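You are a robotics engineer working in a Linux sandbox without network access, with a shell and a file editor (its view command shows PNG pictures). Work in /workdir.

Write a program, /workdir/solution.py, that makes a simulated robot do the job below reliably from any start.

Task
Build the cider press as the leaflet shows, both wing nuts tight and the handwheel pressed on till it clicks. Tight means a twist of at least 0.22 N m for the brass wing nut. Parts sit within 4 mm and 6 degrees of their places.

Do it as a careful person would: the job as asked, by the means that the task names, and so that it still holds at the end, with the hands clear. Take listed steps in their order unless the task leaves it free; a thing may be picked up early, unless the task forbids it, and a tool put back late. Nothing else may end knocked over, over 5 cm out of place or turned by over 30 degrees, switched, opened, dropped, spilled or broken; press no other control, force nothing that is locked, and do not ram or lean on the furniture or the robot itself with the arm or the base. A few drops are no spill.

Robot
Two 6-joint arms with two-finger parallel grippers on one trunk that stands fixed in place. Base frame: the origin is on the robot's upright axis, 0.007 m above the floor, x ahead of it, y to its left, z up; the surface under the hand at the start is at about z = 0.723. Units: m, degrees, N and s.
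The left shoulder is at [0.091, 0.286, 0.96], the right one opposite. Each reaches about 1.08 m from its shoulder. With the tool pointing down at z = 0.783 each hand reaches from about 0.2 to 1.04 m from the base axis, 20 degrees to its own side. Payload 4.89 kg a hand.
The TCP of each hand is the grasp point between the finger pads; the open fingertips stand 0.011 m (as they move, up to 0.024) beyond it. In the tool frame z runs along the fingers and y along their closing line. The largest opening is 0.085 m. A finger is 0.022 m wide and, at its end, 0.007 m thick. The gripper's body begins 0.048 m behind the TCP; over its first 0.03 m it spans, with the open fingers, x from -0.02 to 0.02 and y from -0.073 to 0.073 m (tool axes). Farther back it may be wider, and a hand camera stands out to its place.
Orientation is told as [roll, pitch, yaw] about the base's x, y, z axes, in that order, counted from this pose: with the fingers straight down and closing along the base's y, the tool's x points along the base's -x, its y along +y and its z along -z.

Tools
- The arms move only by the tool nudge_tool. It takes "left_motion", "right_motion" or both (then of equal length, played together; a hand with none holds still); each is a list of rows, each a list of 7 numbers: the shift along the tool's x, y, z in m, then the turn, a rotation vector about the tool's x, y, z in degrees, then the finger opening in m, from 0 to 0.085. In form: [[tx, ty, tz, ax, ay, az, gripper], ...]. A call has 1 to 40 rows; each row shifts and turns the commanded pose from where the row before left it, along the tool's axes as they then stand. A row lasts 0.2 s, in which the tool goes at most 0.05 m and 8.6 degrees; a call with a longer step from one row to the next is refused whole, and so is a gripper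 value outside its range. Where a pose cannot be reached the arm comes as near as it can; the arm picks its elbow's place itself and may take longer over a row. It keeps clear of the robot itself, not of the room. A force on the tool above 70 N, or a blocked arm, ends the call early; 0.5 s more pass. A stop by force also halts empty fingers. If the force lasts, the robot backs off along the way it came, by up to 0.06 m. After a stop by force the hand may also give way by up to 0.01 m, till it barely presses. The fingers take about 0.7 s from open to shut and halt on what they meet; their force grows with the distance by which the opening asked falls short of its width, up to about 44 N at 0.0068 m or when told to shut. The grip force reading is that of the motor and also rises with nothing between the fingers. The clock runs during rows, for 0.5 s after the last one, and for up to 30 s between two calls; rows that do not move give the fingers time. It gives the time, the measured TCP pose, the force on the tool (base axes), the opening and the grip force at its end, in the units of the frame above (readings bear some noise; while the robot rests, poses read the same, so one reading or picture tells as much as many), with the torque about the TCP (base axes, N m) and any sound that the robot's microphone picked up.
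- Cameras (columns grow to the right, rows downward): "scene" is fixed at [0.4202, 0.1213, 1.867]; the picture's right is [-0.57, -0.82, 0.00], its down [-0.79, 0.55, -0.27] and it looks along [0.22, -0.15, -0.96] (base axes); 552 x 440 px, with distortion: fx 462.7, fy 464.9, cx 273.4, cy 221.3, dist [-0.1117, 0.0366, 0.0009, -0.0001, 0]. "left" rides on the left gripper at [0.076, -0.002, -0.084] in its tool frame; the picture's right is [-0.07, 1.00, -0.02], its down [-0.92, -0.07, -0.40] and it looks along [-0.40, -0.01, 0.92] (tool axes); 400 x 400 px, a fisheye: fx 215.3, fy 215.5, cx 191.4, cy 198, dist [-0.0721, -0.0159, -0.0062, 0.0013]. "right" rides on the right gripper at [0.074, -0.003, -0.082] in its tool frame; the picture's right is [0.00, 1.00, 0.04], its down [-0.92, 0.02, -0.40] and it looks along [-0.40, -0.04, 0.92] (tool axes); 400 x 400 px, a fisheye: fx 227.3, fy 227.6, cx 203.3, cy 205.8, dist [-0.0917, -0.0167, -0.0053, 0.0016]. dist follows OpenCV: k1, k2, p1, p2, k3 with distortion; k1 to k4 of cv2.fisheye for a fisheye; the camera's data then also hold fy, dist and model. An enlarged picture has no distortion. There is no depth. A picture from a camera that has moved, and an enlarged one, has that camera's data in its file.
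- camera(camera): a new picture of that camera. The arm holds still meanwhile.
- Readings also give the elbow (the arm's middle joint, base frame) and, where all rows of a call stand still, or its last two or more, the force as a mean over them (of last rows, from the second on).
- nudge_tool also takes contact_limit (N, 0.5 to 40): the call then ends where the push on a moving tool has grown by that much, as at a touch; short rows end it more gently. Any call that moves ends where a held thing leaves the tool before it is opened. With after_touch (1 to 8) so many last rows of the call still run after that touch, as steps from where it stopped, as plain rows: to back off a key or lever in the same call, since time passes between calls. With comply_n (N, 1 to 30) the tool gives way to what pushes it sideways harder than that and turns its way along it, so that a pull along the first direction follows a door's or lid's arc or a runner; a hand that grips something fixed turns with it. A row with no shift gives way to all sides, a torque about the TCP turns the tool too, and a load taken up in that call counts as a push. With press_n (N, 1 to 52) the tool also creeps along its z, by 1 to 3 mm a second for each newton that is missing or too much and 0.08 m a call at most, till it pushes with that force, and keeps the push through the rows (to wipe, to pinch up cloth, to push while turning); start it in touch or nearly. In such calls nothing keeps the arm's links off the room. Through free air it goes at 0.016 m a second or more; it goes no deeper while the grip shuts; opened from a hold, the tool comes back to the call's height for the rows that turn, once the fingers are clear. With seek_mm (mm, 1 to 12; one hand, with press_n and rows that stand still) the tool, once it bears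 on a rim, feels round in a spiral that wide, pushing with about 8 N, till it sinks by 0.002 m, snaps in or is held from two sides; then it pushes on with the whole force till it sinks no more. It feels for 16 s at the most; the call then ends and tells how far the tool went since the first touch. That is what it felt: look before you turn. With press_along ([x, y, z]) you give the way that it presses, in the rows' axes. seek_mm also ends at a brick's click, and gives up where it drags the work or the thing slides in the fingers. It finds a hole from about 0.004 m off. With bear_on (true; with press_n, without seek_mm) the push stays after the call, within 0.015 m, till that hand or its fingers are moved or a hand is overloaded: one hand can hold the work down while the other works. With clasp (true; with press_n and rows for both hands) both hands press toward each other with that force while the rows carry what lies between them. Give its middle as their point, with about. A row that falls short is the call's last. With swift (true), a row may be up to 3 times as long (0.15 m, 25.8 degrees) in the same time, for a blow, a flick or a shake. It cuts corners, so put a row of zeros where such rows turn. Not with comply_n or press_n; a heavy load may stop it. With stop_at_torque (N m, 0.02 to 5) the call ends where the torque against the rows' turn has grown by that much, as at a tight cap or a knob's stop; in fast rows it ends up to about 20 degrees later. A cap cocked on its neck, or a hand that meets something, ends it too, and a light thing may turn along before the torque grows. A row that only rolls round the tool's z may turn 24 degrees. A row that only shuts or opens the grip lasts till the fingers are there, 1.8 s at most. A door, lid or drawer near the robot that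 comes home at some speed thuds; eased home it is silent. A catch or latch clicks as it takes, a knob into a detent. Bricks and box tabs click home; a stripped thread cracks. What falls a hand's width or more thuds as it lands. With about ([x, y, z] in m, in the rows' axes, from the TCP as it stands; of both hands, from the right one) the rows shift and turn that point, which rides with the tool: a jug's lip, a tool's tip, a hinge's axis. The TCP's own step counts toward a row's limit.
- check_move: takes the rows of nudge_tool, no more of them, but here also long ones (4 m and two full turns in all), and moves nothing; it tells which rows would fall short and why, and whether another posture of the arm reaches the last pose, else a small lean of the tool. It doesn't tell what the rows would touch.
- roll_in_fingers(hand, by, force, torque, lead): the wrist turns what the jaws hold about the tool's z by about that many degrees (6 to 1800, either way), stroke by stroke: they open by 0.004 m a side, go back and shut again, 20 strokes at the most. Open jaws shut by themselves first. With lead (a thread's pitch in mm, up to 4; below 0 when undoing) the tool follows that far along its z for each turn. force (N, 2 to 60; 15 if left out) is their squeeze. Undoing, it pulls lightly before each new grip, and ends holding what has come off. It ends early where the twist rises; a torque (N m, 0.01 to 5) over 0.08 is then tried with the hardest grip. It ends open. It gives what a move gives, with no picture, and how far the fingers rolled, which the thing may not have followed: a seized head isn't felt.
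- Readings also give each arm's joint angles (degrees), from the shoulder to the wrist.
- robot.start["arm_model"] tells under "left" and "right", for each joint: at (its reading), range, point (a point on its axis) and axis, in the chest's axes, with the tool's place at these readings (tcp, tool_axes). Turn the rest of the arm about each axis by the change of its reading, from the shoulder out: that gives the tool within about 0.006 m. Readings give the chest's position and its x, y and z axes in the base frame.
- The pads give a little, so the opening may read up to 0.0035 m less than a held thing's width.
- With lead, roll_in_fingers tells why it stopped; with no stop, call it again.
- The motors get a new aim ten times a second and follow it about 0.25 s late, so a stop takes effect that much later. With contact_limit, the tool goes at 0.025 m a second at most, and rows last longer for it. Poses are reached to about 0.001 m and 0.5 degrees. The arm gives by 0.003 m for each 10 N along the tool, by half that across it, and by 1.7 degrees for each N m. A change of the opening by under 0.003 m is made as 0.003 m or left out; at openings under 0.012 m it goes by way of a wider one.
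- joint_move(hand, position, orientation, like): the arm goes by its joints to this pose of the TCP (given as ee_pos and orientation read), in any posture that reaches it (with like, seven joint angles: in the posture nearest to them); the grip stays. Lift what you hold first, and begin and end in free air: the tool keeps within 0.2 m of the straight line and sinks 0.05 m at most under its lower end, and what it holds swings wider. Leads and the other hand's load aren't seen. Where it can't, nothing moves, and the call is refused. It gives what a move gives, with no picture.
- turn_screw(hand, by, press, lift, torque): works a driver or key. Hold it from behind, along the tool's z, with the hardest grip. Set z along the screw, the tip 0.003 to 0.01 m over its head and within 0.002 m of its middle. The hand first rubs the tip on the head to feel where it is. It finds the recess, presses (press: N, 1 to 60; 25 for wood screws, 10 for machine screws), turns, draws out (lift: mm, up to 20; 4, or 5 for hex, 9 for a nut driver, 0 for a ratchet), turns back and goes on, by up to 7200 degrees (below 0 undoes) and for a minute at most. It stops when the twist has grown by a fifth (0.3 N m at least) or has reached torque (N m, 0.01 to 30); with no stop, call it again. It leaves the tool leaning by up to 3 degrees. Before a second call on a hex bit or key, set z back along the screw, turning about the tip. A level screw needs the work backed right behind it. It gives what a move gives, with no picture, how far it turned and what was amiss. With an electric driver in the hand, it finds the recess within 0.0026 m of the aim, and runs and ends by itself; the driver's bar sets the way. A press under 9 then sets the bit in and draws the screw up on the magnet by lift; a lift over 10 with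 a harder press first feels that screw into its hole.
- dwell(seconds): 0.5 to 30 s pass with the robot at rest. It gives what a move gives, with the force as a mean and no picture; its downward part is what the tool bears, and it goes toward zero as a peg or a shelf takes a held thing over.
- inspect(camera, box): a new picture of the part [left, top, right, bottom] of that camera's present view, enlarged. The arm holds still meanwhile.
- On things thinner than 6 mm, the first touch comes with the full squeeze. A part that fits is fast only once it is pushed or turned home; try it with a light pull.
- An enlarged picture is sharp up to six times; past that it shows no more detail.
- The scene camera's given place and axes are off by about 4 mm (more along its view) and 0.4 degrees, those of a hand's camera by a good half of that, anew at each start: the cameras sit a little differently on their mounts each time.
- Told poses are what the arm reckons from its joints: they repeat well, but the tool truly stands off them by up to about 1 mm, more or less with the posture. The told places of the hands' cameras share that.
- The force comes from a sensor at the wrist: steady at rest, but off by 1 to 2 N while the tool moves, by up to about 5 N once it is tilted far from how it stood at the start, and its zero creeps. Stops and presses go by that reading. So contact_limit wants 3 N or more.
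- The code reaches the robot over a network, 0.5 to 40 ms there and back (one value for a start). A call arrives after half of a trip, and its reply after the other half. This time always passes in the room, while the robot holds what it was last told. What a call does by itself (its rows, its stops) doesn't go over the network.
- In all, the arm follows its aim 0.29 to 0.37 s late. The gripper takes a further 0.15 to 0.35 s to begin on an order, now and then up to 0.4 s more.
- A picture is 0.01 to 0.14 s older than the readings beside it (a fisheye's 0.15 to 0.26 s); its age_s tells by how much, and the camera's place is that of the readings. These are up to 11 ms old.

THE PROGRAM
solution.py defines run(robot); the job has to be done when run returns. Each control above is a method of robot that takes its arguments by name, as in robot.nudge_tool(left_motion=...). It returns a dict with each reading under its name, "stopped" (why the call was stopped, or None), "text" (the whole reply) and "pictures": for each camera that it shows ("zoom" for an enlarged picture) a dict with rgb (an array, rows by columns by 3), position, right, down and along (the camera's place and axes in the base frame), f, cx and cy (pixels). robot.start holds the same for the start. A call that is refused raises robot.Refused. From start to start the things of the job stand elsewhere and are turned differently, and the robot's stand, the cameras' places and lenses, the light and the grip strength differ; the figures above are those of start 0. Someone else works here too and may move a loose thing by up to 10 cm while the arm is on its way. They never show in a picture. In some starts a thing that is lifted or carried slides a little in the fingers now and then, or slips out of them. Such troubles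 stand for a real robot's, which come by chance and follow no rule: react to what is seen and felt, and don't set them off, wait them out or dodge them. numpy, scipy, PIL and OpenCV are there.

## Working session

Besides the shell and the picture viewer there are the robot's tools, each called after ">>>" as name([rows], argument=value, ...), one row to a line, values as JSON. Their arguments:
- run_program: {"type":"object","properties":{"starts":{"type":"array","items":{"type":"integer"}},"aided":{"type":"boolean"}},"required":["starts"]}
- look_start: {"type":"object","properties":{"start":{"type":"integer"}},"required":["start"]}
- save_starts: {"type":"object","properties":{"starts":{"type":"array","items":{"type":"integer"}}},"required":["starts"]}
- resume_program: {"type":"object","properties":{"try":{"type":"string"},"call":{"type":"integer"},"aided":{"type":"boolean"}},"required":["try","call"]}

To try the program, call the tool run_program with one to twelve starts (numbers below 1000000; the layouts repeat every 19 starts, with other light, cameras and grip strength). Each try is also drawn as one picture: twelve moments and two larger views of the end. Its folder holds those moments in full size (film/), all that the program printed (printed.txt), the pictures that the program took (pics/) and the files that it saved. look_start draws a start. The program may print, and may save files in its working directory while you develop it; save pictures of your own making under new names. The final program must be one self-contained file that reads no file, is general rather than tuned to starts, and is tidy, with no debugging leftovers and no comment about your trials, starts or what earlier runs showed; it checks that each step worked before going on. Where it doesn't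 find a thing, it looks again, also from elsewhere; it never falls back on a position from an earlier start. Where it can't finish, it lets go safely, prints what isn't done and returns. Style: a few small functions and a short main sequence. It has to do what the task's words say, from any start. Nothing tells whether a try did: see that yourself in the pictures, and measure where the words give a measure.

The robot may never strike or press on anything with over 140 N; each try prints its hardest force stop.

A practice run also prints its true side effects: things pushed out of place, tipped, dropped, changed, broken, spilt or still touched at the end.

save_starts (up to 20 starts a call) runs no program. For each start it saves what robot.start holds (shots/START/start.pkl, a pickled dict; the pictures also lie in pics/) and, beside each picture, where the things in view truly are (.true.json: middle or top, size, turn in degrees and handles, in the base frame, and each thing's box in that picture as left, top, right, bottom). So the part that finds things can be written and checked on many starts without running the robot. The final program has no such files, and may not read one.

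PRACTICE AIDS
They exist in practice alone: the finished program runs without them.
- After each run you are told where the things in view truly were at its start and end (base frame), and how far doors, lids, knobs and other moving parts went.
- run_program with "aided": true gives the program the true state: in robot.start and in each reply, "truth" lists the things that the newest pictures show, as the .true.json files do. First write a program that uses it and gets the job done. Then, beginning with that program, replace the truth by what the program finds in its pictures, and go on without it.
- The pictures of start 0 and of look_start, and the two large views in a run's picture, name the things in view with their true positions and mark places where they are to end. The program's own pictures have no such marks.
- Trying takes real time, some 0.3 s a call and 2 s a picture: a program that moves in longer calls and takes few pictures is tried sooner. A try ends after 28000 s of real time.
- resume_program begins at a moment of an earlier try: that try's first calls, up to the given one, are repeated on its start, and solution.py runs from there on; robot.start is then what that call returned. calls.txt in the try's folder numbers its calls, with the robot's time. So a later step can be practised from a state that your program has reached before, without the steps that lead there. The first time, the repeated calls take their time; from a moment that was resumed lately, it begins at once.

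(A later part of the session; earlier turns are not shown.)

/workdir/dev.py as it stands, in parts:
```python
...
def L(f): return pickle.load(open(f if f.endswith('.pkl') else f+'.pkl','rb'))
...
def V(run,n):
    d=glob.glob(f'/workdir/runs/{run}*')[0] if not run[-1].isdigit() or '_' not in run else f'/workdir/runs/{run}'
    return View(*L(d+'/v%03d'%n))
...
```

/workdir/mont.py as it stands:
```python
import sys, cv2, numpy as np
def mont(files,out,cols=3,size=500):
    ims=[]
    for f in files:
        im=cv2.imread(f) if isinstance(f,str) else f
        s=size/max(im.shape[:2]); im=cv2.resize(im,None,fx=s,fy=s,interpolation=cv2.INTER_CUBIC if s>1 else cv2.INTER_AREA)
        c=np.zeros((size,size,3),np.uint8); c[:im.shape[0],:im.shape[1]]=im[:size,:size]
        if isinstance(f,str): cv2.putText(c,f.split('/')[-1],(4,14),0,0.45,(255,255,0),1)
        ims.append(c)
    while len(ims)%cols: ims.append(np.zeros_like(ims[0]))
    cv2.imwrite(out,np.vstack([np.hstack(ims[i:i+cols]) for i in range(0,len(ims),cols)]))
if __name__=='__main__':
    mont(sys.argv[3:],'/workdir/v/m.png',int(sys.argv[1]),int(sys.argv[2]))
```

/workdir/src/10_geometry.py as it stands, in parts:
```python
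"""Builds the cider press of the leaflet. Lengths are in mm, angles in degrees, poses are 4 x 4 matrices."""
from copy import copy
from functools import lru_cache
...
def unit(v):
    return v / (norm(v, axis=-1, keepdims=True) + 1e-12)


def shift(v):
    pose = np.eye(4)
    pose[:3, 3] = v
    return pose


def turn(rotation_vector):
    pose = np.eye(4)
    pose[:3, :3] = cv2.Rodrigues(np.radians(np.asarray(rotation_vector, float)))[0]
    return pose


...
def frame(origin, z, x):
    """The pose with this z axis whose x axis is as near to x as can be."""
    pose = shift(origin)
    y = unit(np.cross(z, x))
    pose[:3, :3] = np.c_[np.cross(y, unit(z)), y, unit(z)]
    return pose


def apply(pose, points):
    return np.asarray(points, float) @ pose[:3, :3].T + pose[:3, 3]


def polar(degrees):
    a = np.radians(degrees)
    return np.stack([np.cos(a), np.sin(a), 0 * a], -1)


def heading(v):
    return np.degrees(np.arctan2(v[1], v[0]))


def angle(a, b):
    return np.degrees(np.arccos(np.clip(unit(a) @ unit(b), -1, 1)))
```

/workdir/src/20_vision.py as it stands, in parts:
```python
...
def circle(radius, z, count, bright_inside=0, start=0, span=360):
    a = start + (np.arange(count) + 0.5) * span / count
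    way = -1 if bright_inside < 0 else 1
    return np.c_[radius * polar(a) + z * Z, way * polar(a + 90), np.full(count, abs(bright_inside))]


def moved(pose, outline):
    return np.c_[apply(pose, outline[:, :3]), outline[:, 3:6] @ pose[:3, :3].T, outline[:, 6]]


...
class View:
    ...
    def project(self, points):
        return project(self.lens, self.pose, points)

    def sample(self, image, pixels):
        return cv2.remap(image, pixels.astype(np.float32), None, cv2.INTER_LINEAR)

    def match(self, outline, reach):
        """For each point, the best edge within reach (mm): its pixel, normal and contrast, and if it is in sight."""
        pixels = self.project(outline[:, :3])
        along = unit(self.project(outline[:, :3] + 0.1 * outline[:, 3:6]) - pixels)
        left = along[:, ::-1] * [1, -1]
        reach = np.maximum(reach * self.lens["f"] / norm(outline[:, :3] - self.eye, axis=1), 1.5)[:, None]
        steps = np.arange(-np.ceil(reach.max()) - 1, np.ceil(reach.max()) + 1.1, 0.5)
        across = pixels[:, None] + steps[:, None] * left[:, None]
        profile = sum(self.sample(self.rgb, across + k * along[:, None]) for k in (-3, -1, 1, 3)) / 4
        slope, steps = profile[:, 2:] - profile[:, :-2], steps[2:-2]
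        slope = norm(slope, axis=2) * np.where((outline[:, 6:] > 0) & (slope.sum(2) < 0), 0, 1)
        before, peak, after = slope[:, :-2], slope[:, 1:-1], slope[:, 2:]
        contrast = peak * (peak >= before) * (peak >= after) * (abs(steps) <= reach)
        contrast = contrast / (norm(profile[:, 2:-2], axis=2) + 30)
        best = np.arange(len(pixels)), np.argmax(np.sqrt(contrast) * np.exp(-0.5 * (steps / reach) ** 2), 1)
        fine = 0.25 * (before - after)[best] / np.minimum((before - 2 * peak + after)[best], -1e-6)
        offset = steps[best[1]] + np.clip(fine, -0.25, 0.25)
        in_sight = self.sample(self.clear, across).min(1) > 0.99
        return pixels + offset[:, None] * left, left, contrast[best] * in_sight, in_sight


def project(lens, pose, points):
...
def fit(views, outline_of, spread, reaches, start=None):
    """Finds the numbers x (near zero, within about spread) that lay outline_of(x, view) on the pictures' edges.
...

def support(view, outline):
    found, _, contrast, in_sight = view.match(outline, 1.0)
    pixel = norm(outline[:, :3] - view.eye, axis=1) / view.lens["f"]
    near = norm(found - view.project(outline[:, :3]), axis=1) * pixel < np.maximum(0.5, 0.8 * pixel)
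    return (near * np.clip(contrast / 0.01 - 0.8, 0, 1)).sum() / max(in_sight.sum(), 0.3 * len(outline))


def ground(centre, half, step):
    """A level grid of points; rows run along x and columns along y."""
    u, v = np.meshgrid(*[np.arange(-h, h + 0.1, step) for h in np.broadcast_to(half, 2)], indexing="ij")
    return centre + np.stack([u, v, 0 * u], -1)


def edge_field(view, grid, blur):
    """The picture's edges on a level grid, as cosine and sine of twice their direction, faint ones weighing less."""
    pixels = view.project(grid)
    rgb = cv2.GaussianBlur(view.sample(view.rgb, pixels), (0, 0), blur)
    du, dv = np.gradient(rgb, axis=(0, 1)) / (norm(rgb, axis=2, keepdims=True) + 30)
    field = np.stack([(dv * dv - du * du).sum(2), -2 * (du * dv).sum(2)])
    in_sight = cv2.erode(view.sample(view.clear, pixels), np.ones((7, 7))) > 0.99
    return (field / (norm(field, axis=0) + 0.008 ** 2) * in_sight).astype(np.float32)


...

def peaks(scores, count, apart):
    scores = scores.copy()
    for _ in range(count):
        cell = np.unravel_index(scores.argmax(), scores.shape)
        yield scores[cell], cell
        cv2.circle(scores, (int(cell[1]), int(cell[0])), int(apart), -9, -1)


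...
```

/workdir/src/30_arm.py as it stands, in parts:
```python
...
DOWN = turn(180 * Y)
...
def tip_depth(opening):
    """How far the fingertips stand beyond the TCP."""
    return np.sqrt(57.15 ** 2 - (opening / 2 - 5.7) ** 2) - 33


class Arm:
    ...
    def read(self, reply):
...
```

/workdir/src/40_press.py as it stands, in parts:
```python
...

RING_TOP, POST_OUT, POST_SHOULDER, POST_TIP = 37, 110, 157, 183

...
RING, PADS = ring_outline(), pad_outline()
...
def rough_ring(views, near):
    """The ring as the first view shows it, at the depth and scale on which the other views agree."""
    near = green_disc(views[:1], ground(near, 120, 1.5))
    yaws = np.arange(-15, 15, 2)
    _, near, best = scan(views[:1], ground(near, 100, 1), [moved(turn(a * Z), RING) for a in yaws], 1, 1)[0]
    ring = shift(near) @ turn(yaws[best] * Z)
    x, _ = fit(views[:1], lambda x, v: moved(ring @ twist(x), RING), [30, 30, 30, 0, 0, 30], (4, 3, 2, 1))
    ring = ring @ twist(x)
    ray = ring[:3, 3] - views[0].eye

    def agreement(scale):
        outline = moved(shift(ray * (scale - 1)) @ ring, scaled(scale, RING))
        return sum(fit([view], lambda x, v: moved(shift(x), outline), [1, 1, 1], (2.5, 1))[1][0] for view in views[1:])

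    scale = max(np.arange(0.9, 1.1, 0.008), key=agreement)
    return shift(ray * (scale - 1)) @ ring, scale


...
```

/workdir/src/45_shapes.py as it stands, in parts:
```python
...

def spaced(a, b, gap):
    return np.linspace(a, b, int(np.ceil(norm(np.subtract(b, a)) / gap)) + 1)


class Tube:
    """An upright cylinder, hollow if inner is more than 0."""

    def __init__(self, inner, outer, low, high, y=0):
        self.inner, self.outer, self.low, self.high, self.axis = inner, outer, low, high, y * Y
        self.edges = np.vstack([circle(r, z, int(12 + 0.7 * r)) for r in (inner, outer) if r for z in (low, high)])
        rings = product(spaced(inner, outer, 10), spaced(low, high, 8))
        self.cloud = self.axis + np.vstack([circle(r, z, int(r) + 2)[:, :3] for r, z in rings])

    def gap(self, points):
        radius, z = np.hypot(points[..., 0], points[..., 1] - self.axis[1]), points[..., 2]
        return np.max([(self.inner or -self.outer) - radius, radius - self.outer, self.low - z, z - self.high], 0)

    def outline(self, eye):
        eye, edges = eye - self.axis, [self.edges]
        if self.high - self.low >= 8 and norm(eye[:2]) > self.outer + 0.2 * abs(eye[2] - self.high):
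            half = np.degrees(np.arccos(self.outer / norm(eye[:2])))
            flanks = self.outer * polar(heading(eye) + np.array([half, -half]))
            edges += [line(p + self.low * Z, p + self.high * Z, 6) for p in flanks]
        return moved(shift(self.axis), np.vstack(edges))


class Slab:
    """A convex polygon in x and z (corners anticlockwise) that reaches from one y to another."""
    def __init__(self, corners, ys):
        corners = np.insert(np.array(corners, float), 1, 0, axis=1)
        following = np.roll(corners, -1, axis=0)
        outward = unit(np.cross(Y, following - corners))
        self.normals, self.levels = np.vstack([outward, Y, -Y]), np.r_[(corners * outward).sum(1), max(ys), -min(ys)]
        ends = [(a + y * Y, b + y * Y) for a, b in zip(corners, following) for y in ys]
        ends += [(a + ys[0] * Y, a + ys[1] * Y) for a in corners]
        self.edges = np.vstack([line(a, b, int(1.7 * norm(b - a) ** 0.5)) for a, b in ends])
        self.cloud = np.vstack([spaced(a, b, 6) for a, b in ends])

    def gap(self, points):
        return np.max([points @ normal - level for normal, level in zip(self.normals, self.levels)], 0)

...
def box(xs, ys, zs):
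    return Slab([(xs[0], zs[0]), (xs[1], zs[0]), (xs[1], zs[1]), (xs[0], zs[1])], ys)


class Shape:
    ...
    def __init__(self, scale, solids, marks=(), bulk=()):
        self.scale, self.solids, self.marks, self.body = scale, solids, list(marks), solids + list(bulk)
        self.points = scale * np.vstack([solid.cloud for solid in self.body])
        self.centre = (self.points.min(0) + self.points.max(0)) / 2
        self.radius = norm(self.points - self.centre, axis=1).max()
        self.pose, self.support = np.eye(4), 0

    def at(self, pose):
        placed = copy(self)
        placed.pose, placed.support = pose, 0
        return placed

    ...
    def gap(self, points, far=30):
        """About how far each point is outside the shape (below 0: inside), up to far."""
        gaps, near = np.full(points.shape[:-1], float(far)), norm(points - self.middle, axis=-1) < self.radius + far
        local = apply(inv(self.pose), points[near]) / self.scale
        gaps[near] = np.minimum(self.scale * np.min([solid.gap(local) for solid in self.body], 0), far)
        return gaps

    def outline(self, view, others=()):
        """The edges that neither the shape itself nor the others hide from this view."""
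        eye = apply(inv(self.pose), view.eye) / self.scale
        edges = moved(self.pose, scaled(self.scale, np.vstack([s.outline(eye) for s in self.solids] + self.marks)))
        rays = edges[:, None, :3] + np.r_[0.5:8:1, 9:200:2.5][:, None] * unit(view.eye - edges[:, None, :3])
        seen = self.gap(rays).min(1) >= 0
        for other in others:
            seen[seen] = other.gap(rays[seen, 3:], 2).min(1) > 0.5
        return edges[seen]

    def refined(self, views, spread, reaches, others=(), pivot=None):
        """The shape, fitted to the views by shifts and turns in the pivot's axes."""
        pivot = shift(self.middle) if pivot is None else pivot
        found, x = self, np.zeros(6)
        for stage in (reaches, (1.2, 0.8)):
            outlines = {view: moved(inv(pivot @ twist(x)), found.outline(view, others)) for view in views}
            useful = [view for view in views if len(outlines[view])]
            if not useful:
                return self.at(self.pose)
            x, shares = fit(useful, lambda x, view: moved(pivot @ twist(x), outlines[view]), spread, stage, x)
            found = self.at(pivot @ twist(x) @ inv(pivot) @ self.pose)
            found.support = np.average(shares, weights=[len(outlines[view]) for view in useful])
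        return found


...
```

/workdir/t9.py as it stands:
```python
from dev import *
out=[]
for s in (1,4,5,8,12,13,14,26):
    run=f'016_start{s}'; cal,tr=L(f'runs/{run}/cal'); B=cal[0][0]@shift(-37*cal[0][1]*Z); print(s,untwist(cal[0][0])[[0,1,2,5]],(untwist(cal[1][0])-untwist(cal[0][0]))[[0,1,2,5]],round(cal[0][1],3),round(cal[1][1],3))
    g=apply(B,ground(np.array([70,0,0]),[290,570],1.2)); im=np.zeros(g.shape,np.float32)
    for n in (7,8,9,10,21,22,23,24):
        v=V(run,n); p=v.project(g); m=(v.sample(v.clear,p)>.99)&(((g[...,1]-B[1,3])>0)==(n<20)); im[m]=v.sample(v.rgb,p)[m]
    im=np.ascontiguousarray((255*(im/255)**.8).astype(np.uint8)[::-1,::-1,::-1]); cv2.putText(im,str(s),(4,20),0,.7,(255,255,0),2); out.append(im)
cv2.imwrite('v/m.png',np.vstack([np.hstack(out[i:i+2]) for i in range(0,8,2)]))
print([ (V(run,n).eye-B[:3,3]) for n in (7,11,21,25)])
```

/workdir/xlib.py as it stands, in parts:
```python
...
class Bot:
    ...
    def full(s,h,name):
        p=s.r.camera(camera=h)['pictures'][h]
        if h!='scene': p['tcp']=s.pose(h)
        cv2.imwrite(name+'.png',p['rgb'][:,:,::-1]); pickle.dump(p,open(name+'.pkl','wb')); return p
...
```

View /workdir/v/m.png

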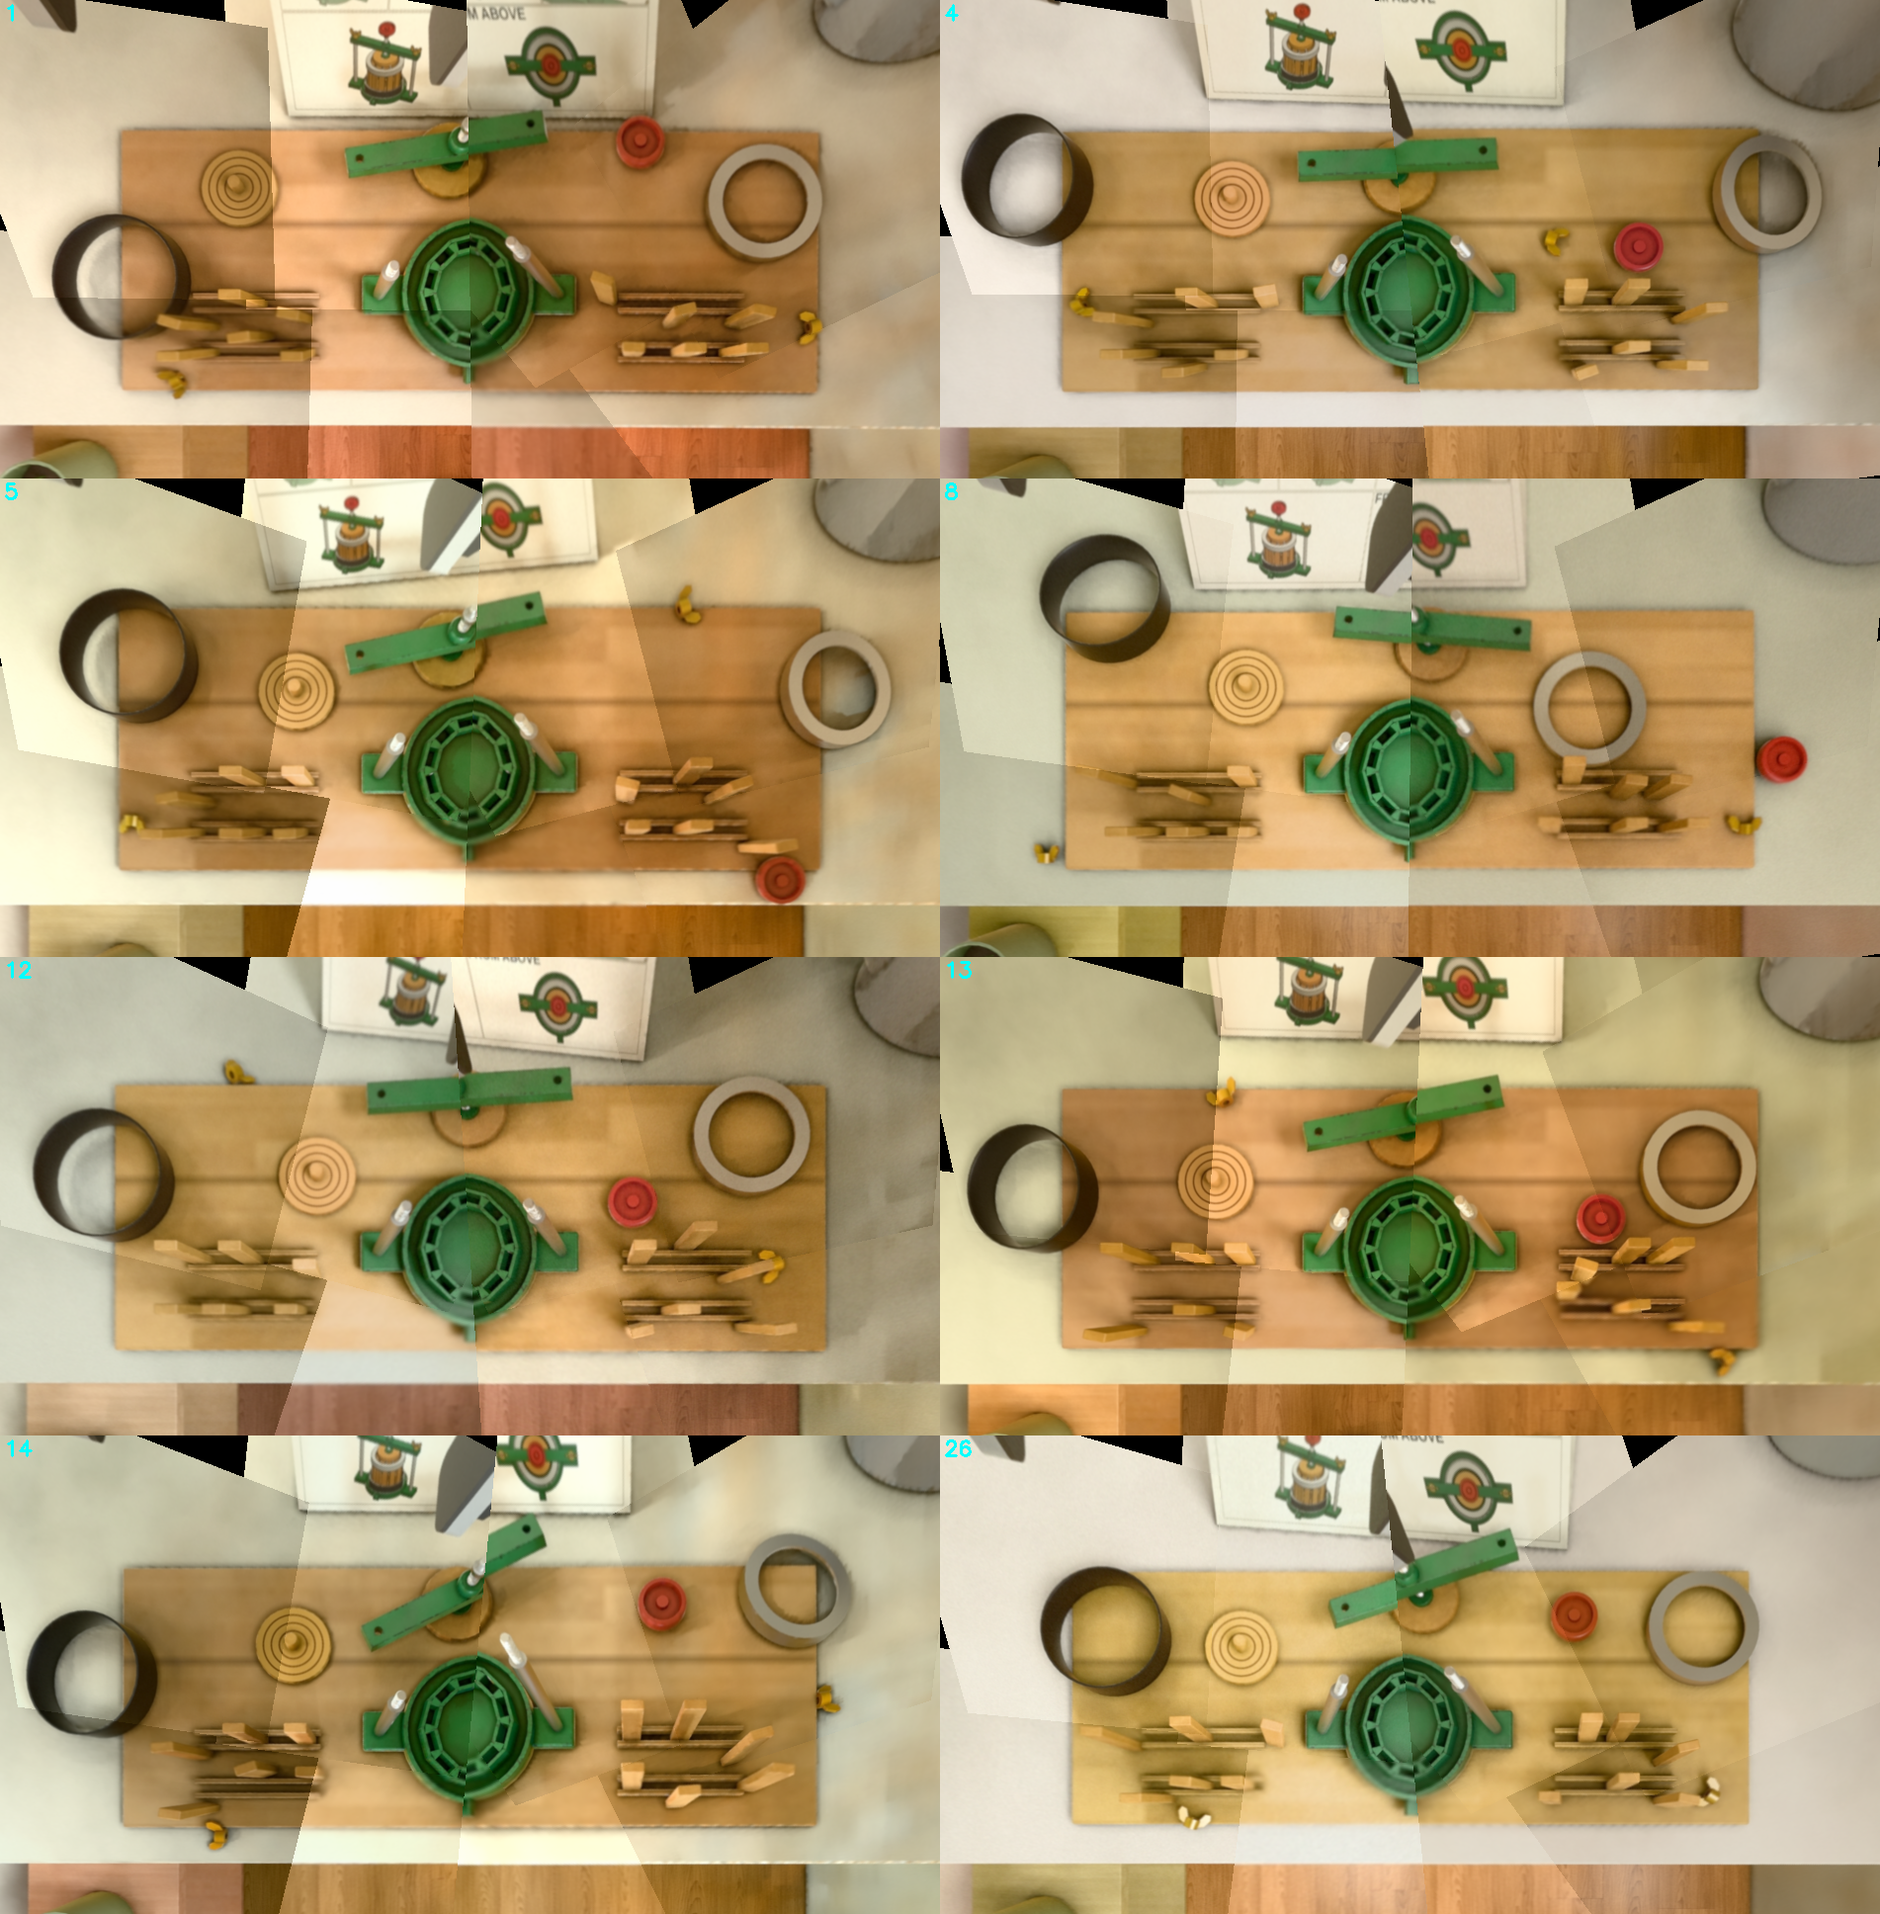

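```bash
cd /workdir
python3 - <<'E'
s=open('/workdir/src/10_geometry.py').read()
s=s.replace("np.arctan2(v[1], v[0])","np.arctan2(v[..., 1], v[..., 0])").replace("from copy import copy","from collections import namedtuple\nfrom copy import copy")
s=s.replace('''def angle(a, b):
    return np.degrees(np.arccos(np.clip(unit(a) @ unit(b), -1, 1)))
''','''def dot(a, b):
    return (a * b).sum(-1)


def angle(a, b):
    return np.degrees(np.arccos(np.clip(dot(unit(a), unit(b)), -1, 1)))


def spaced(a, b, gap):
    return np.linspace(a, b, int(np.ceil(norm(np.subtract(b, a)) / gap)) + 1)
''')
open('/workdir/src/10_geometry.py','w').write(s)

s=open('/workdir/src/20_vision.py').read()
i=s.index("def support("); j=s.index("def ground(")
s=s[:i]+'''def support(view, outline, tolerance=0.5):
    found, _, contrast, in_sight = view.match(outline, 2 * tolerance)
    pixel = norm(outline[:, :3] - view.eye, axis=1) / view.lens["f"]
    near = norm(found - view.project(outline[:, :3]), axis=1) * pixel < np.maximum(tolerance, 0.8 * pixel)
    return (near * np.clip(contrast / 0.01 - 0.8, 0, 1)).sum() / max(in_sight.sum(), min(25, len(outline)))


'''+s[j:]
i=s.index("def edge_field("); j=s.index("def peaks(")
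s=s[:i]+'''def edge_field(view, grid):
    """The picture's edges on a level grid, as cosine and sine of twice their direction, faint ones weighing less."""
    pixels = view.project(grid)
    rgb = cv2.GaussianBlur(view.sample(view.rgb, pixels), (0, 0), 0.8)
    du, dv = np.gradient(rgb, axis=(0, 1)) / (norm(rgb, axis=2, keepdims=True) + 30)
    field = np.stack([dot(dv, dv) - dot(du, du), -2 * dot(du, dv)])
    in_sight = cv2.erode(view.sample(view.clear, pixels), np.ones((7, 7))) > 0.99
    return (field / (norm(field, axis=0) + 0.008 ** 2) * in_sight).astype(np.float32)


def scan(view, grid, outline, yaws, count=1, apart=10):
    """The best poses on the grid for this outline, taken as flat: (score, pose)."""
    step, field, scores = norm(grid[1, 0] - grid[0, 0]), edge_field(view, grid), []
    for yaw in yaws:
        turned = moved(turn(yaw * Z), outline)
        cells = np.rint(turned[:, :2] / step).astype(int)
        half = abs(cells).max()
        stencil = np.zeros((2, 2 * half + 1, 2 * half + 1), np.float32)
        for layer, value in zip(stencil, (turned[:, 3] ** 2 - turned[:, 4] ** 2, 2 * turned[:, 3] * turned[:, 4])):
            np.add.at(layer, tuple((cells + half).T), value / (turned[:, 3:5] ** 2).sum())
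        scores.append(sum(cv2.filter2D(f, -1, s, borderType=cv2.BORDER_CONSTANT) for f, s in zip(field, stencil)))
    scores = np.array(scores)
    return [(score, shift(grid[i, j]) @ turn(yaws[scores[:, i, j].argmax()] * Z))
            for score, (i, j) in peaks(scores.max(0), count, apart / step)]


'''+s[j:]
s=s.replace('''    def match(self''','''    def share(self, points):
        """The share of these points that is in sight."""
        return self.sample(self.clear, self.project(points)[None]).mean()

    def match(self''')
open('/workdir/src/20_vision.py','w').write(s)

s=open('/workdir/src/40_press.py').read()
i=s.index("    yaws = np.arange(-15"); j=s.index("    x, _ = fit(views[:1]")
s=s[:i]+"    _, ring = scan(views[0], ground(near, 100, 1), RING, range(-15, 15, 2))[0]\n"+s[j:]
s=s.replace("RING_TOP, POST_OUT, POST_SHOULDER, POST_TIP = 37, 110, 157, 183","TRAY_FLOOR, RING_TOP, POST_OUT, POST_SHOULDER, POST_TIP = 18, 37, 109.5, 157, 183")
open('/workdir/src/40_press.py','w').write(s)

s=open('/workdir/src/45_shapes.py').read()
i=s.index("def spaced("); j=s.index("class Tube"); s=s[:i]+s[j:]
s=s.replace("spaced(a, b, 6) for a, b in ends","spaced(a, b, 4) for a, b in ends")
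s=s.replace('''        self.centre = (self.points.min(0) + self.points.max(0)) / 2
        self.radius = norm(self.points - self.centre, axis=1).max()
''','''        self.centre, self.half = (self.points.min(0) + self.points.max(0)) / 2, np.ptp(self.points, axis=0) / 2
''')
s=s.replace('''        gaps, near = np.full(points.shape[:-1], float(far)), norm(points - self.middle, axis=-1) < self.radius + far
        local = apply(inv(self.pose), points[near]) / self.scale
        gaps[near] = np.minimum(self.scale * np.min([solid.gap(local) for solid in self.body], 0), far)
        return gaps
''','''        gaps, local = np.full(points.shape[:-1], float(far)), apply(inv(self.pose), points)
        near = (abs(local - self.centre) < self.half + far).all(-1)
        if near.any():
            local = local[near] / self.scale
            gaps[near] = np.minimum(self.scale * np.min([solid.gap(local) for solid in self.body], 0), far)
        return gaps
''')
s=s.replace("seen = self.gap(rays).min(1) >= 0","seen = self.gap(rays, 0).min(1) >= 0").replace("other.gap(rays[seen, 3:], 2)","other.gap(rays[seen, 3:], 1)")
s=s.replace("weights=[len(outlines[view]) for view in useful])","weights=[len(outlines[v]) * v.share(found.cloud) + 1 for v in useful])")
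s=s.replace("        return np.max([points @ normal - level for normal, level in zip(self.normals, self.levels)], 0)","        return (self.normals @ points.T - self.levels[:, None]).max(0)")
open('/workdir/src/45_shapes.py','w').write(s)
E
git init -q 2>/dev/null; mv src/45_shapes.py src/25_shapes.py
cat > src/50_parts.py <<'E'
# ---------------------------------------------------------------- the loose parts

Grip = namedtuple("Grip", "pose width opening cost firm")
Rest = namedtuple("Rest", "pose level")
UPRIGHT, ON_SIDE, ON_EDGE, UPSIDE_DOWN = np.eye(4), turn(90 * X), turn(90 * Y), turn(180 * X)
ROUND, HALVES = [turn(a * Z) for a in range(0, 360, 15)], [UPRIGHT, turn(180 * Z)]
PAD_CORNERS = [(depth, aside) for depth in (2.5, 4, 6) for aside in (0, -4.5, 4.5, -7, 7, -8.5, 8.5)]


class Part(Shape):
    """A kind of part: the turns that leave it alike, how deep it goes into its seat, how it lies and is gripped."""

    def __init__(self, name, turns, entry, *shape):
        super().__init__(*shape)
        self.name, self.turns, self.entry = name, np.array(turns), entry * self.scale
        self.rests, self.grips = [], []

    def lies(self, orientation, level):
        """It may lie like this, with its plainest edges at this level."""
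        low = apply(orientation, self.points)[:, 2].min()
        pose = shift(-apply(orientation, self.centre) * [1, 1, 0] - low * Z) @ orientation
        self.rests.append(Rest(pose, level * self.scale))
        return self

    def gripped(self, point, closing, width, places, leans, cost=0, firm=True):
        """It may be gripped at this point, at these places on the pads (from the tip, from the middle line)."""
        width, across = width * self.scale, np.cross(closing, Z)
        contact = frame(self.scale * np.array(point), np.cross(across, closing), across)
        for (depth, aside), lean, flip, spare in product(places, leans, HALVES, (12, 7)):
            pose = contact @ turn(lean * Y) @ shift([aside, 0, tip_depth(width) - depth]) @ flip @ DOWN
            doubt = 12 / depth + 12 / (11 - abs(aside)) + 25 / spare
            self.grips.append(Grip(pose, width, width + spare, cost + doubt, firm))
        return self


def make_hoop(scale):
    part = Part("black foot hoop", ROUND, 19, scale, [Tube(68, 70.4, 0, 32.4)]).lies(UPRIGHT, 32)
    part.gripped((0, 69.2, 29), Y, 3, [(7.5, 0), (5.5, 0), (3.5, 0)], range(-20, 21, 10))
    return part.gripped((0, 69.2, 22), Y, 3, [(10, 0)], range(-50, 51, 10), firm=False)


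def make_plate(scale):
    grooves = [circle(r, 6, int(r)) for r in (15.55, 17.55, 25, 27.05, 34.55, 36.5)]
    part = Part("drain plate", ROUND, 19, scale, [Tube(0, 44.7, 0, 6), Tube(0, 7.5, 6, 25.3)], grooves)
    return part.lies(UPRIGHT, 6).gripped((0, 0, 19), Y, 15, [(10, 0), (7, 0), (4, 0)], range(-50, 51, 10))


def make_stave(scale):
    turns = HALVES + [shift(100 * scale * Z) @ UPSIDE_DOWN @ half for half in HALVES]
    part = Part("oak stave", turns, 19, scale, [box((-10.3, 10.3), (-4.6, 4.6), (0.2, 99.8))])
    part.lies(UPRIGHT, 100).lies(ON_SIDE, 9).lies(ON_EDGE, 21)
    for closing, width, cost in ((Y, 9.6, 0), (X, 21, 2)):
        part.gripped((0, 0, 88), closing, width, [(21, 0), (8, 0)], range(-40, 41, 10), cost)
        part.gripped((0, 0, 97), closing, width, [(2.5, 0)], [0], cost)
        for height in (85, 65):
            part.gripped((0, 0, height), closing, width, PAD_CORNERS, (-90, -60, -45, 45, 60, 90), cost + 100 / height)
    return part


def make_top_hoop(scale):
    part = Part("steel top hoop", ROUND, 13.4, scale, [Tube(62.8, 65.6, 0, 16.1), Tube(49.3, 65.6, 13.4, 16.1)])
    return part.lies(UPRIGHT, 16).gripped((0, 57, 14.7), Y, 16.8, [(10.7, 0), (7, 0)], range(-50, 51, 10))


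def make_beam(scale):
    solids = [box((-123.5, 123.5), (-13.3, 13.3), (31.2, 45.7)), Tube(0, 44, 0, 8), Tube(0, 7.5, 70, 77),
              Tube(0, 4.3, 77, 88)]
    holes = [moved(shift(x * X), circle(4.5, 45.7, 14)) for x in (-POST_OUT, POST_OUT)]
    part = Part("screw beam", HALVES, 26, scale, solids, holes, [Tube(0, 13, 45.7, 55), Tube(0, 5.5, 8, 70)])
    part.lies(UPRIGHT, 46).gripped((0, 0, 40), Y, 26.6, [(10, 0)], range(-40, 41, 10))
    for a in range(0, 180, 15):
        part.gripped((0, 0, 73.5), polar(a), 15, [(7, 0)], range(-50, 51, 5), firm=False)
    return part


def make_nut(scale):
    wing = [(8.5, 3), (15, 5.6), (20, 15.3), (18, 21), (11.5, 20.3), (6.3, 11)]
    solids = [Tube(4, 9, 0, 11), Slab(wing, (-2, 2)), Slab([(-x, z) for x, z in wing[::-1]], (-2, 2))]
    part = Part("wing nut", HALVES, 4.5, scale, solids).lies(UPRIGHT, 15).lies(ON_SIDE, 11)
    part.gripped((0, 0, 16), Y, 4, [(4, 0)], [0])
    for point, closing, width in (((0, 0, 15.3), X, 40), ((0, 0, 6), Y, 18), ((14.6, 0, 15.7), (0.882, 0, -0.471), 10.1),
                                  ((-14.6, 0, 15.7), (0.882, 0, 0.471), 10.1)):
        part.gripped(point, closing, width, PAD_CORNERS, range(-100, 101, 10), firm=False)
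    return part


def make_wheel(scale):
    solids = [Tube(22, 27.5, 14, 25), Tube(0, 22, 14, 20), Tube(0, 6.8, 20, 24), Tube(0, 11, 0, 14)]
    part = Part("handwheel", ROUND, 9, scale, solids).lies(UPRIGHT, 24)
    return part.gripped((0, 0, 19.5), Y, 55, [(10, 0), (5, 0)], range(-60, 61, 10))


E
cat > src/55_find.py <<'E'
# ---------------------------------------------------------------- finding parts

Tile = namedtuple("Tile", "centre views")
ABOVE = namedtuple("Camera", "eye")(2000 * Z)


def guesses(kind, rest, tiles, count):
    """Where the views of the tiles show something like the part lying this way: (score, part, view, tile)."""
    outline = kind.at(shift(-rest.level * Z) @ rest.pose).outline(ABOVE)
    outline = outline[abs(outline[:, 2]) < 8]
    size = norm(outline[:, :2], axis=1).max()
    step = 1 if size < 60 else 2
    alike = sum(angle(rest.pose[2, :3], rest.pose[2, :3] @ t[:3, :3]) < 1 for t in kind.turns)
    yaws = [0] if alike == len(ROUND) else np.arange(0, 360 / alike, np.degrees(3 * step / size))
    found = [(score, kind.at(pose @ shift(-rest.level * Z) @ rest.pose), view, tile)
             for tile in tiles for view in tile.views
             for score, pose in scan(view, ground(towards(tile.centre, view.eye, rest.level), 150, step),
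                                     outline, yaws, count)]
    return sorted(found, key=lambda guess: -guess[0])[:count]


def towards(point, eye, rise):
    """The point that is this much higher on the line of sight."""
    return point + (eye - point) * rise / (eye - point)[2]


def in_depth(part, view, tile):
    """Moves a part that one view shows along its line of sight till the tile's other view shows it too."""
    part = part.refined([view], [3, 3, 3, 4, 4, 10], (4, 3, 2))
    other = next(v for v in tile.views if v is not view)
    outline = part.outline(other)
    lifts = [shift(towards(part.middle, view.eye, rise) - part.middle) for rise in range(-16, 17, 2)]
    lift = max(lifts, key=lambda lift: support(other, moved(lift, outline), 1))
    return part.at(lift @ part.pose).refined(tile.views, [3, 3, 3, 8, 8, 8], (3, 2, 1.5))


def distinct(parts):
    """The best fitting parts that don't stand in each other."""
    kept = []
    for part in sorted(parts, key=lambda part: -part.support):
        if all(np.mean(other.gap(part.cloud) < 1.5) < 0.3 for other in kept):
            kept.append(part)
    return kept


E
cat > t10.py <<'E'
from dev import *
import time
def load(s):
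    run=f'016_start{s}'; cal,tr=L(f'runs/{run}/cal'); sc=(cal[0][1]+cal[1][1])/2; B=cal[0][0]@shift(-37*sc*Z); tiles=[]
    for side,n0 in ((1,7),(-1,21)):
        for k,(x,y) in enumerate(product((-70,160),(130,390))): tiles.append(Tile(apply(B,[x,side*y,0]),[V(run,n0+k),V(run,n0+4+k)]))
    return B,sc,tiles,tr
if __name__=='__main__':
  for s in map(int,sys.argv[1:]):
    B,sc,tiles,tr=load(s); print('start',s); allp=[]
    for mk,n in ((make_hoop,1),(make_plate,1),(make_stave,12),(make_top_hoop,1),(make_beam,1),(make_nut,2),(make_wheel,1)):
        k=mk(sc); t=time.time(); gs=[g for r in (k.rests[:1] if n==12 else k.rests) for g in guesses(k,r,tiles,4*n+2)]; t1=time.time()
        ps=distinct([in_depth(*g[1:]) for g in gs]); allp+=ps[:n]
        T=np.array([1000*np.array(x['centre']) for x in tr if x['name']==k.name])
        print(' ',k.name[:6],'%.1f %.1f'%(t1-t,time.time()-t1),' '.join('%.2f/%s'%(p.support,'%.0f'%norm(T-p.middle,axis=1).min() if len(T) else str(np.rint(apply(inv(B),p.middle)).astype(int))) for p in ps[:n+2]))
    pickle.dump([(p.name,p.pose,p.support) for p in allp],open(f'v/found{s}.pkl','wb'))
E
export OMP_NUM_THREADS=1; (python3 t10.py 1 4 > v/a.txt &  python3 t10.py 5 26 > v/b.txt; wait); cat v/a.txt v/b.txt
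```

```text
start 1
  black  0.1 0.2 0.56/1 0.37/10 0.31/770
  drain  0.3 0.3 0.86/3 0.34/20
  oak st 1.7 1.1 0.86/4 0.85/2 0.82/1 0.82/1 0.82/2 0.81/0 0.78/1 0.73/1 0.72/2 0.72/89 0.62/122 0.58/67 0.56/93 0.55/15
  steel  0.1 0.3 0.71/1 0.32/779 0.25/15
  screw  3.3 0.2 0.34/14 0.34/280 0.15/363
  wing n 8.5 0.5 0.64/[ -41 -407   10] 0.55/[ 51 -28  18] 0.55/[ -39 -408   -5] 0.50/[265 105  22]
  handwh 0.3 0.2 0.76/[ 175 -206   11] 0.48/[130 278   9] 0.44/[109 283  29]
start 4
  black  0.1 0.2 0.51/2 0.29/17 0.27/7
  drain  0.2 0.2 0.82/1 0.43/17 0.40/19
  oak st 1.6 1.0 0.93/1 0.87/2 0.85/0 0.84/3 0.83/17 0.83/12 0.78/2 0.78/2 0.75/1 0.71/3 0.63/10 0.57/17 0.55/139 0.54/136
  steel  0.1 0.3 0.50/2 0.33/880 0.33/879
  screw  3.3 0.3 0.68/4 0.27/134 0.24/139
  wing n 8.2 0.5 0.66/[  63 -179   11] 0.62/[ -9 391  16] 0.55/[  -3 -193    1] 0.55/[63 -3  8]
  handwh 0.3 0.2 0.76/[  52 -273   13] 0.43/[117 215   8]
start 5
  black  0.1 0.2 0.48/2 0.31/19 0.29/18
  drain  0.3 0.3 0.76/2
  oak st 1.7 1.1 0.78/3 0.76/2 0.72/6 0.70/1 0.69/12 0.68/16 0.66/1 0.66/1 0.64/141 0.61/108 0.59/32 0.58/82 0.57/23 0.54/168
  steel  0.1 0.3 0.68/1 0.38/843 0.30/840
  screw  3.3 0.3 0.43/3 0.32/346 0.29/112
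  wing n 8.3 0.5 0.76/[ 199 -262    8] 0.57/[-61 405   9] 0.53/[62 -1 11] 0.49/[ 50 -30  25]
  handwh 0.3 0.2 0.64/[-127 -374   -2] 0.46/[ 99 210   7] 0.35/[ 80 203  29]
start 26
  black  0.1 0.2 0.68/4 0.37/710 0.31/12
  drain  0.2 0.2 0.80/1 0.30/403
  oak st 1.6 1.0 0.93/2 0.89/1 0.87/18 0.81/17 0.79/2 0.78/16 0.78/3 0.76/4 0.74/2 0.71/13 0.68/14 0.67/129 0.62/142 0.62/173
  steel  0.1 0.3 0.69/1 0.40/707 0.39/713
  screw  3.1 0.3 0.71/2 0.27/518 0.23/503
  wing n 7.9 0.5 0.69/[-105  260    9] 0.68/[ -75 -356   13] 0.56/[274 -80  -5] 0.56/[-106  246   14]
  handwh 0.3 0.2 0.69/[ 128 -199   12] 0.43/[100 203  12] 0.39/[ 89 219  26]
```

```bash
cd /workdir && python3 -c "
from dev import *
ims=[np.asarray(V(f'016_start{s}',n).lens['rgb'])[:,:,::-1].copy() for s,n in ((5,8),(5,12),(5,22),(5,26),(26,8),(26,12),(1,8),(1,12))]
mont(ims,'v/m.png',4,440)"
```

```text
(no output)
```

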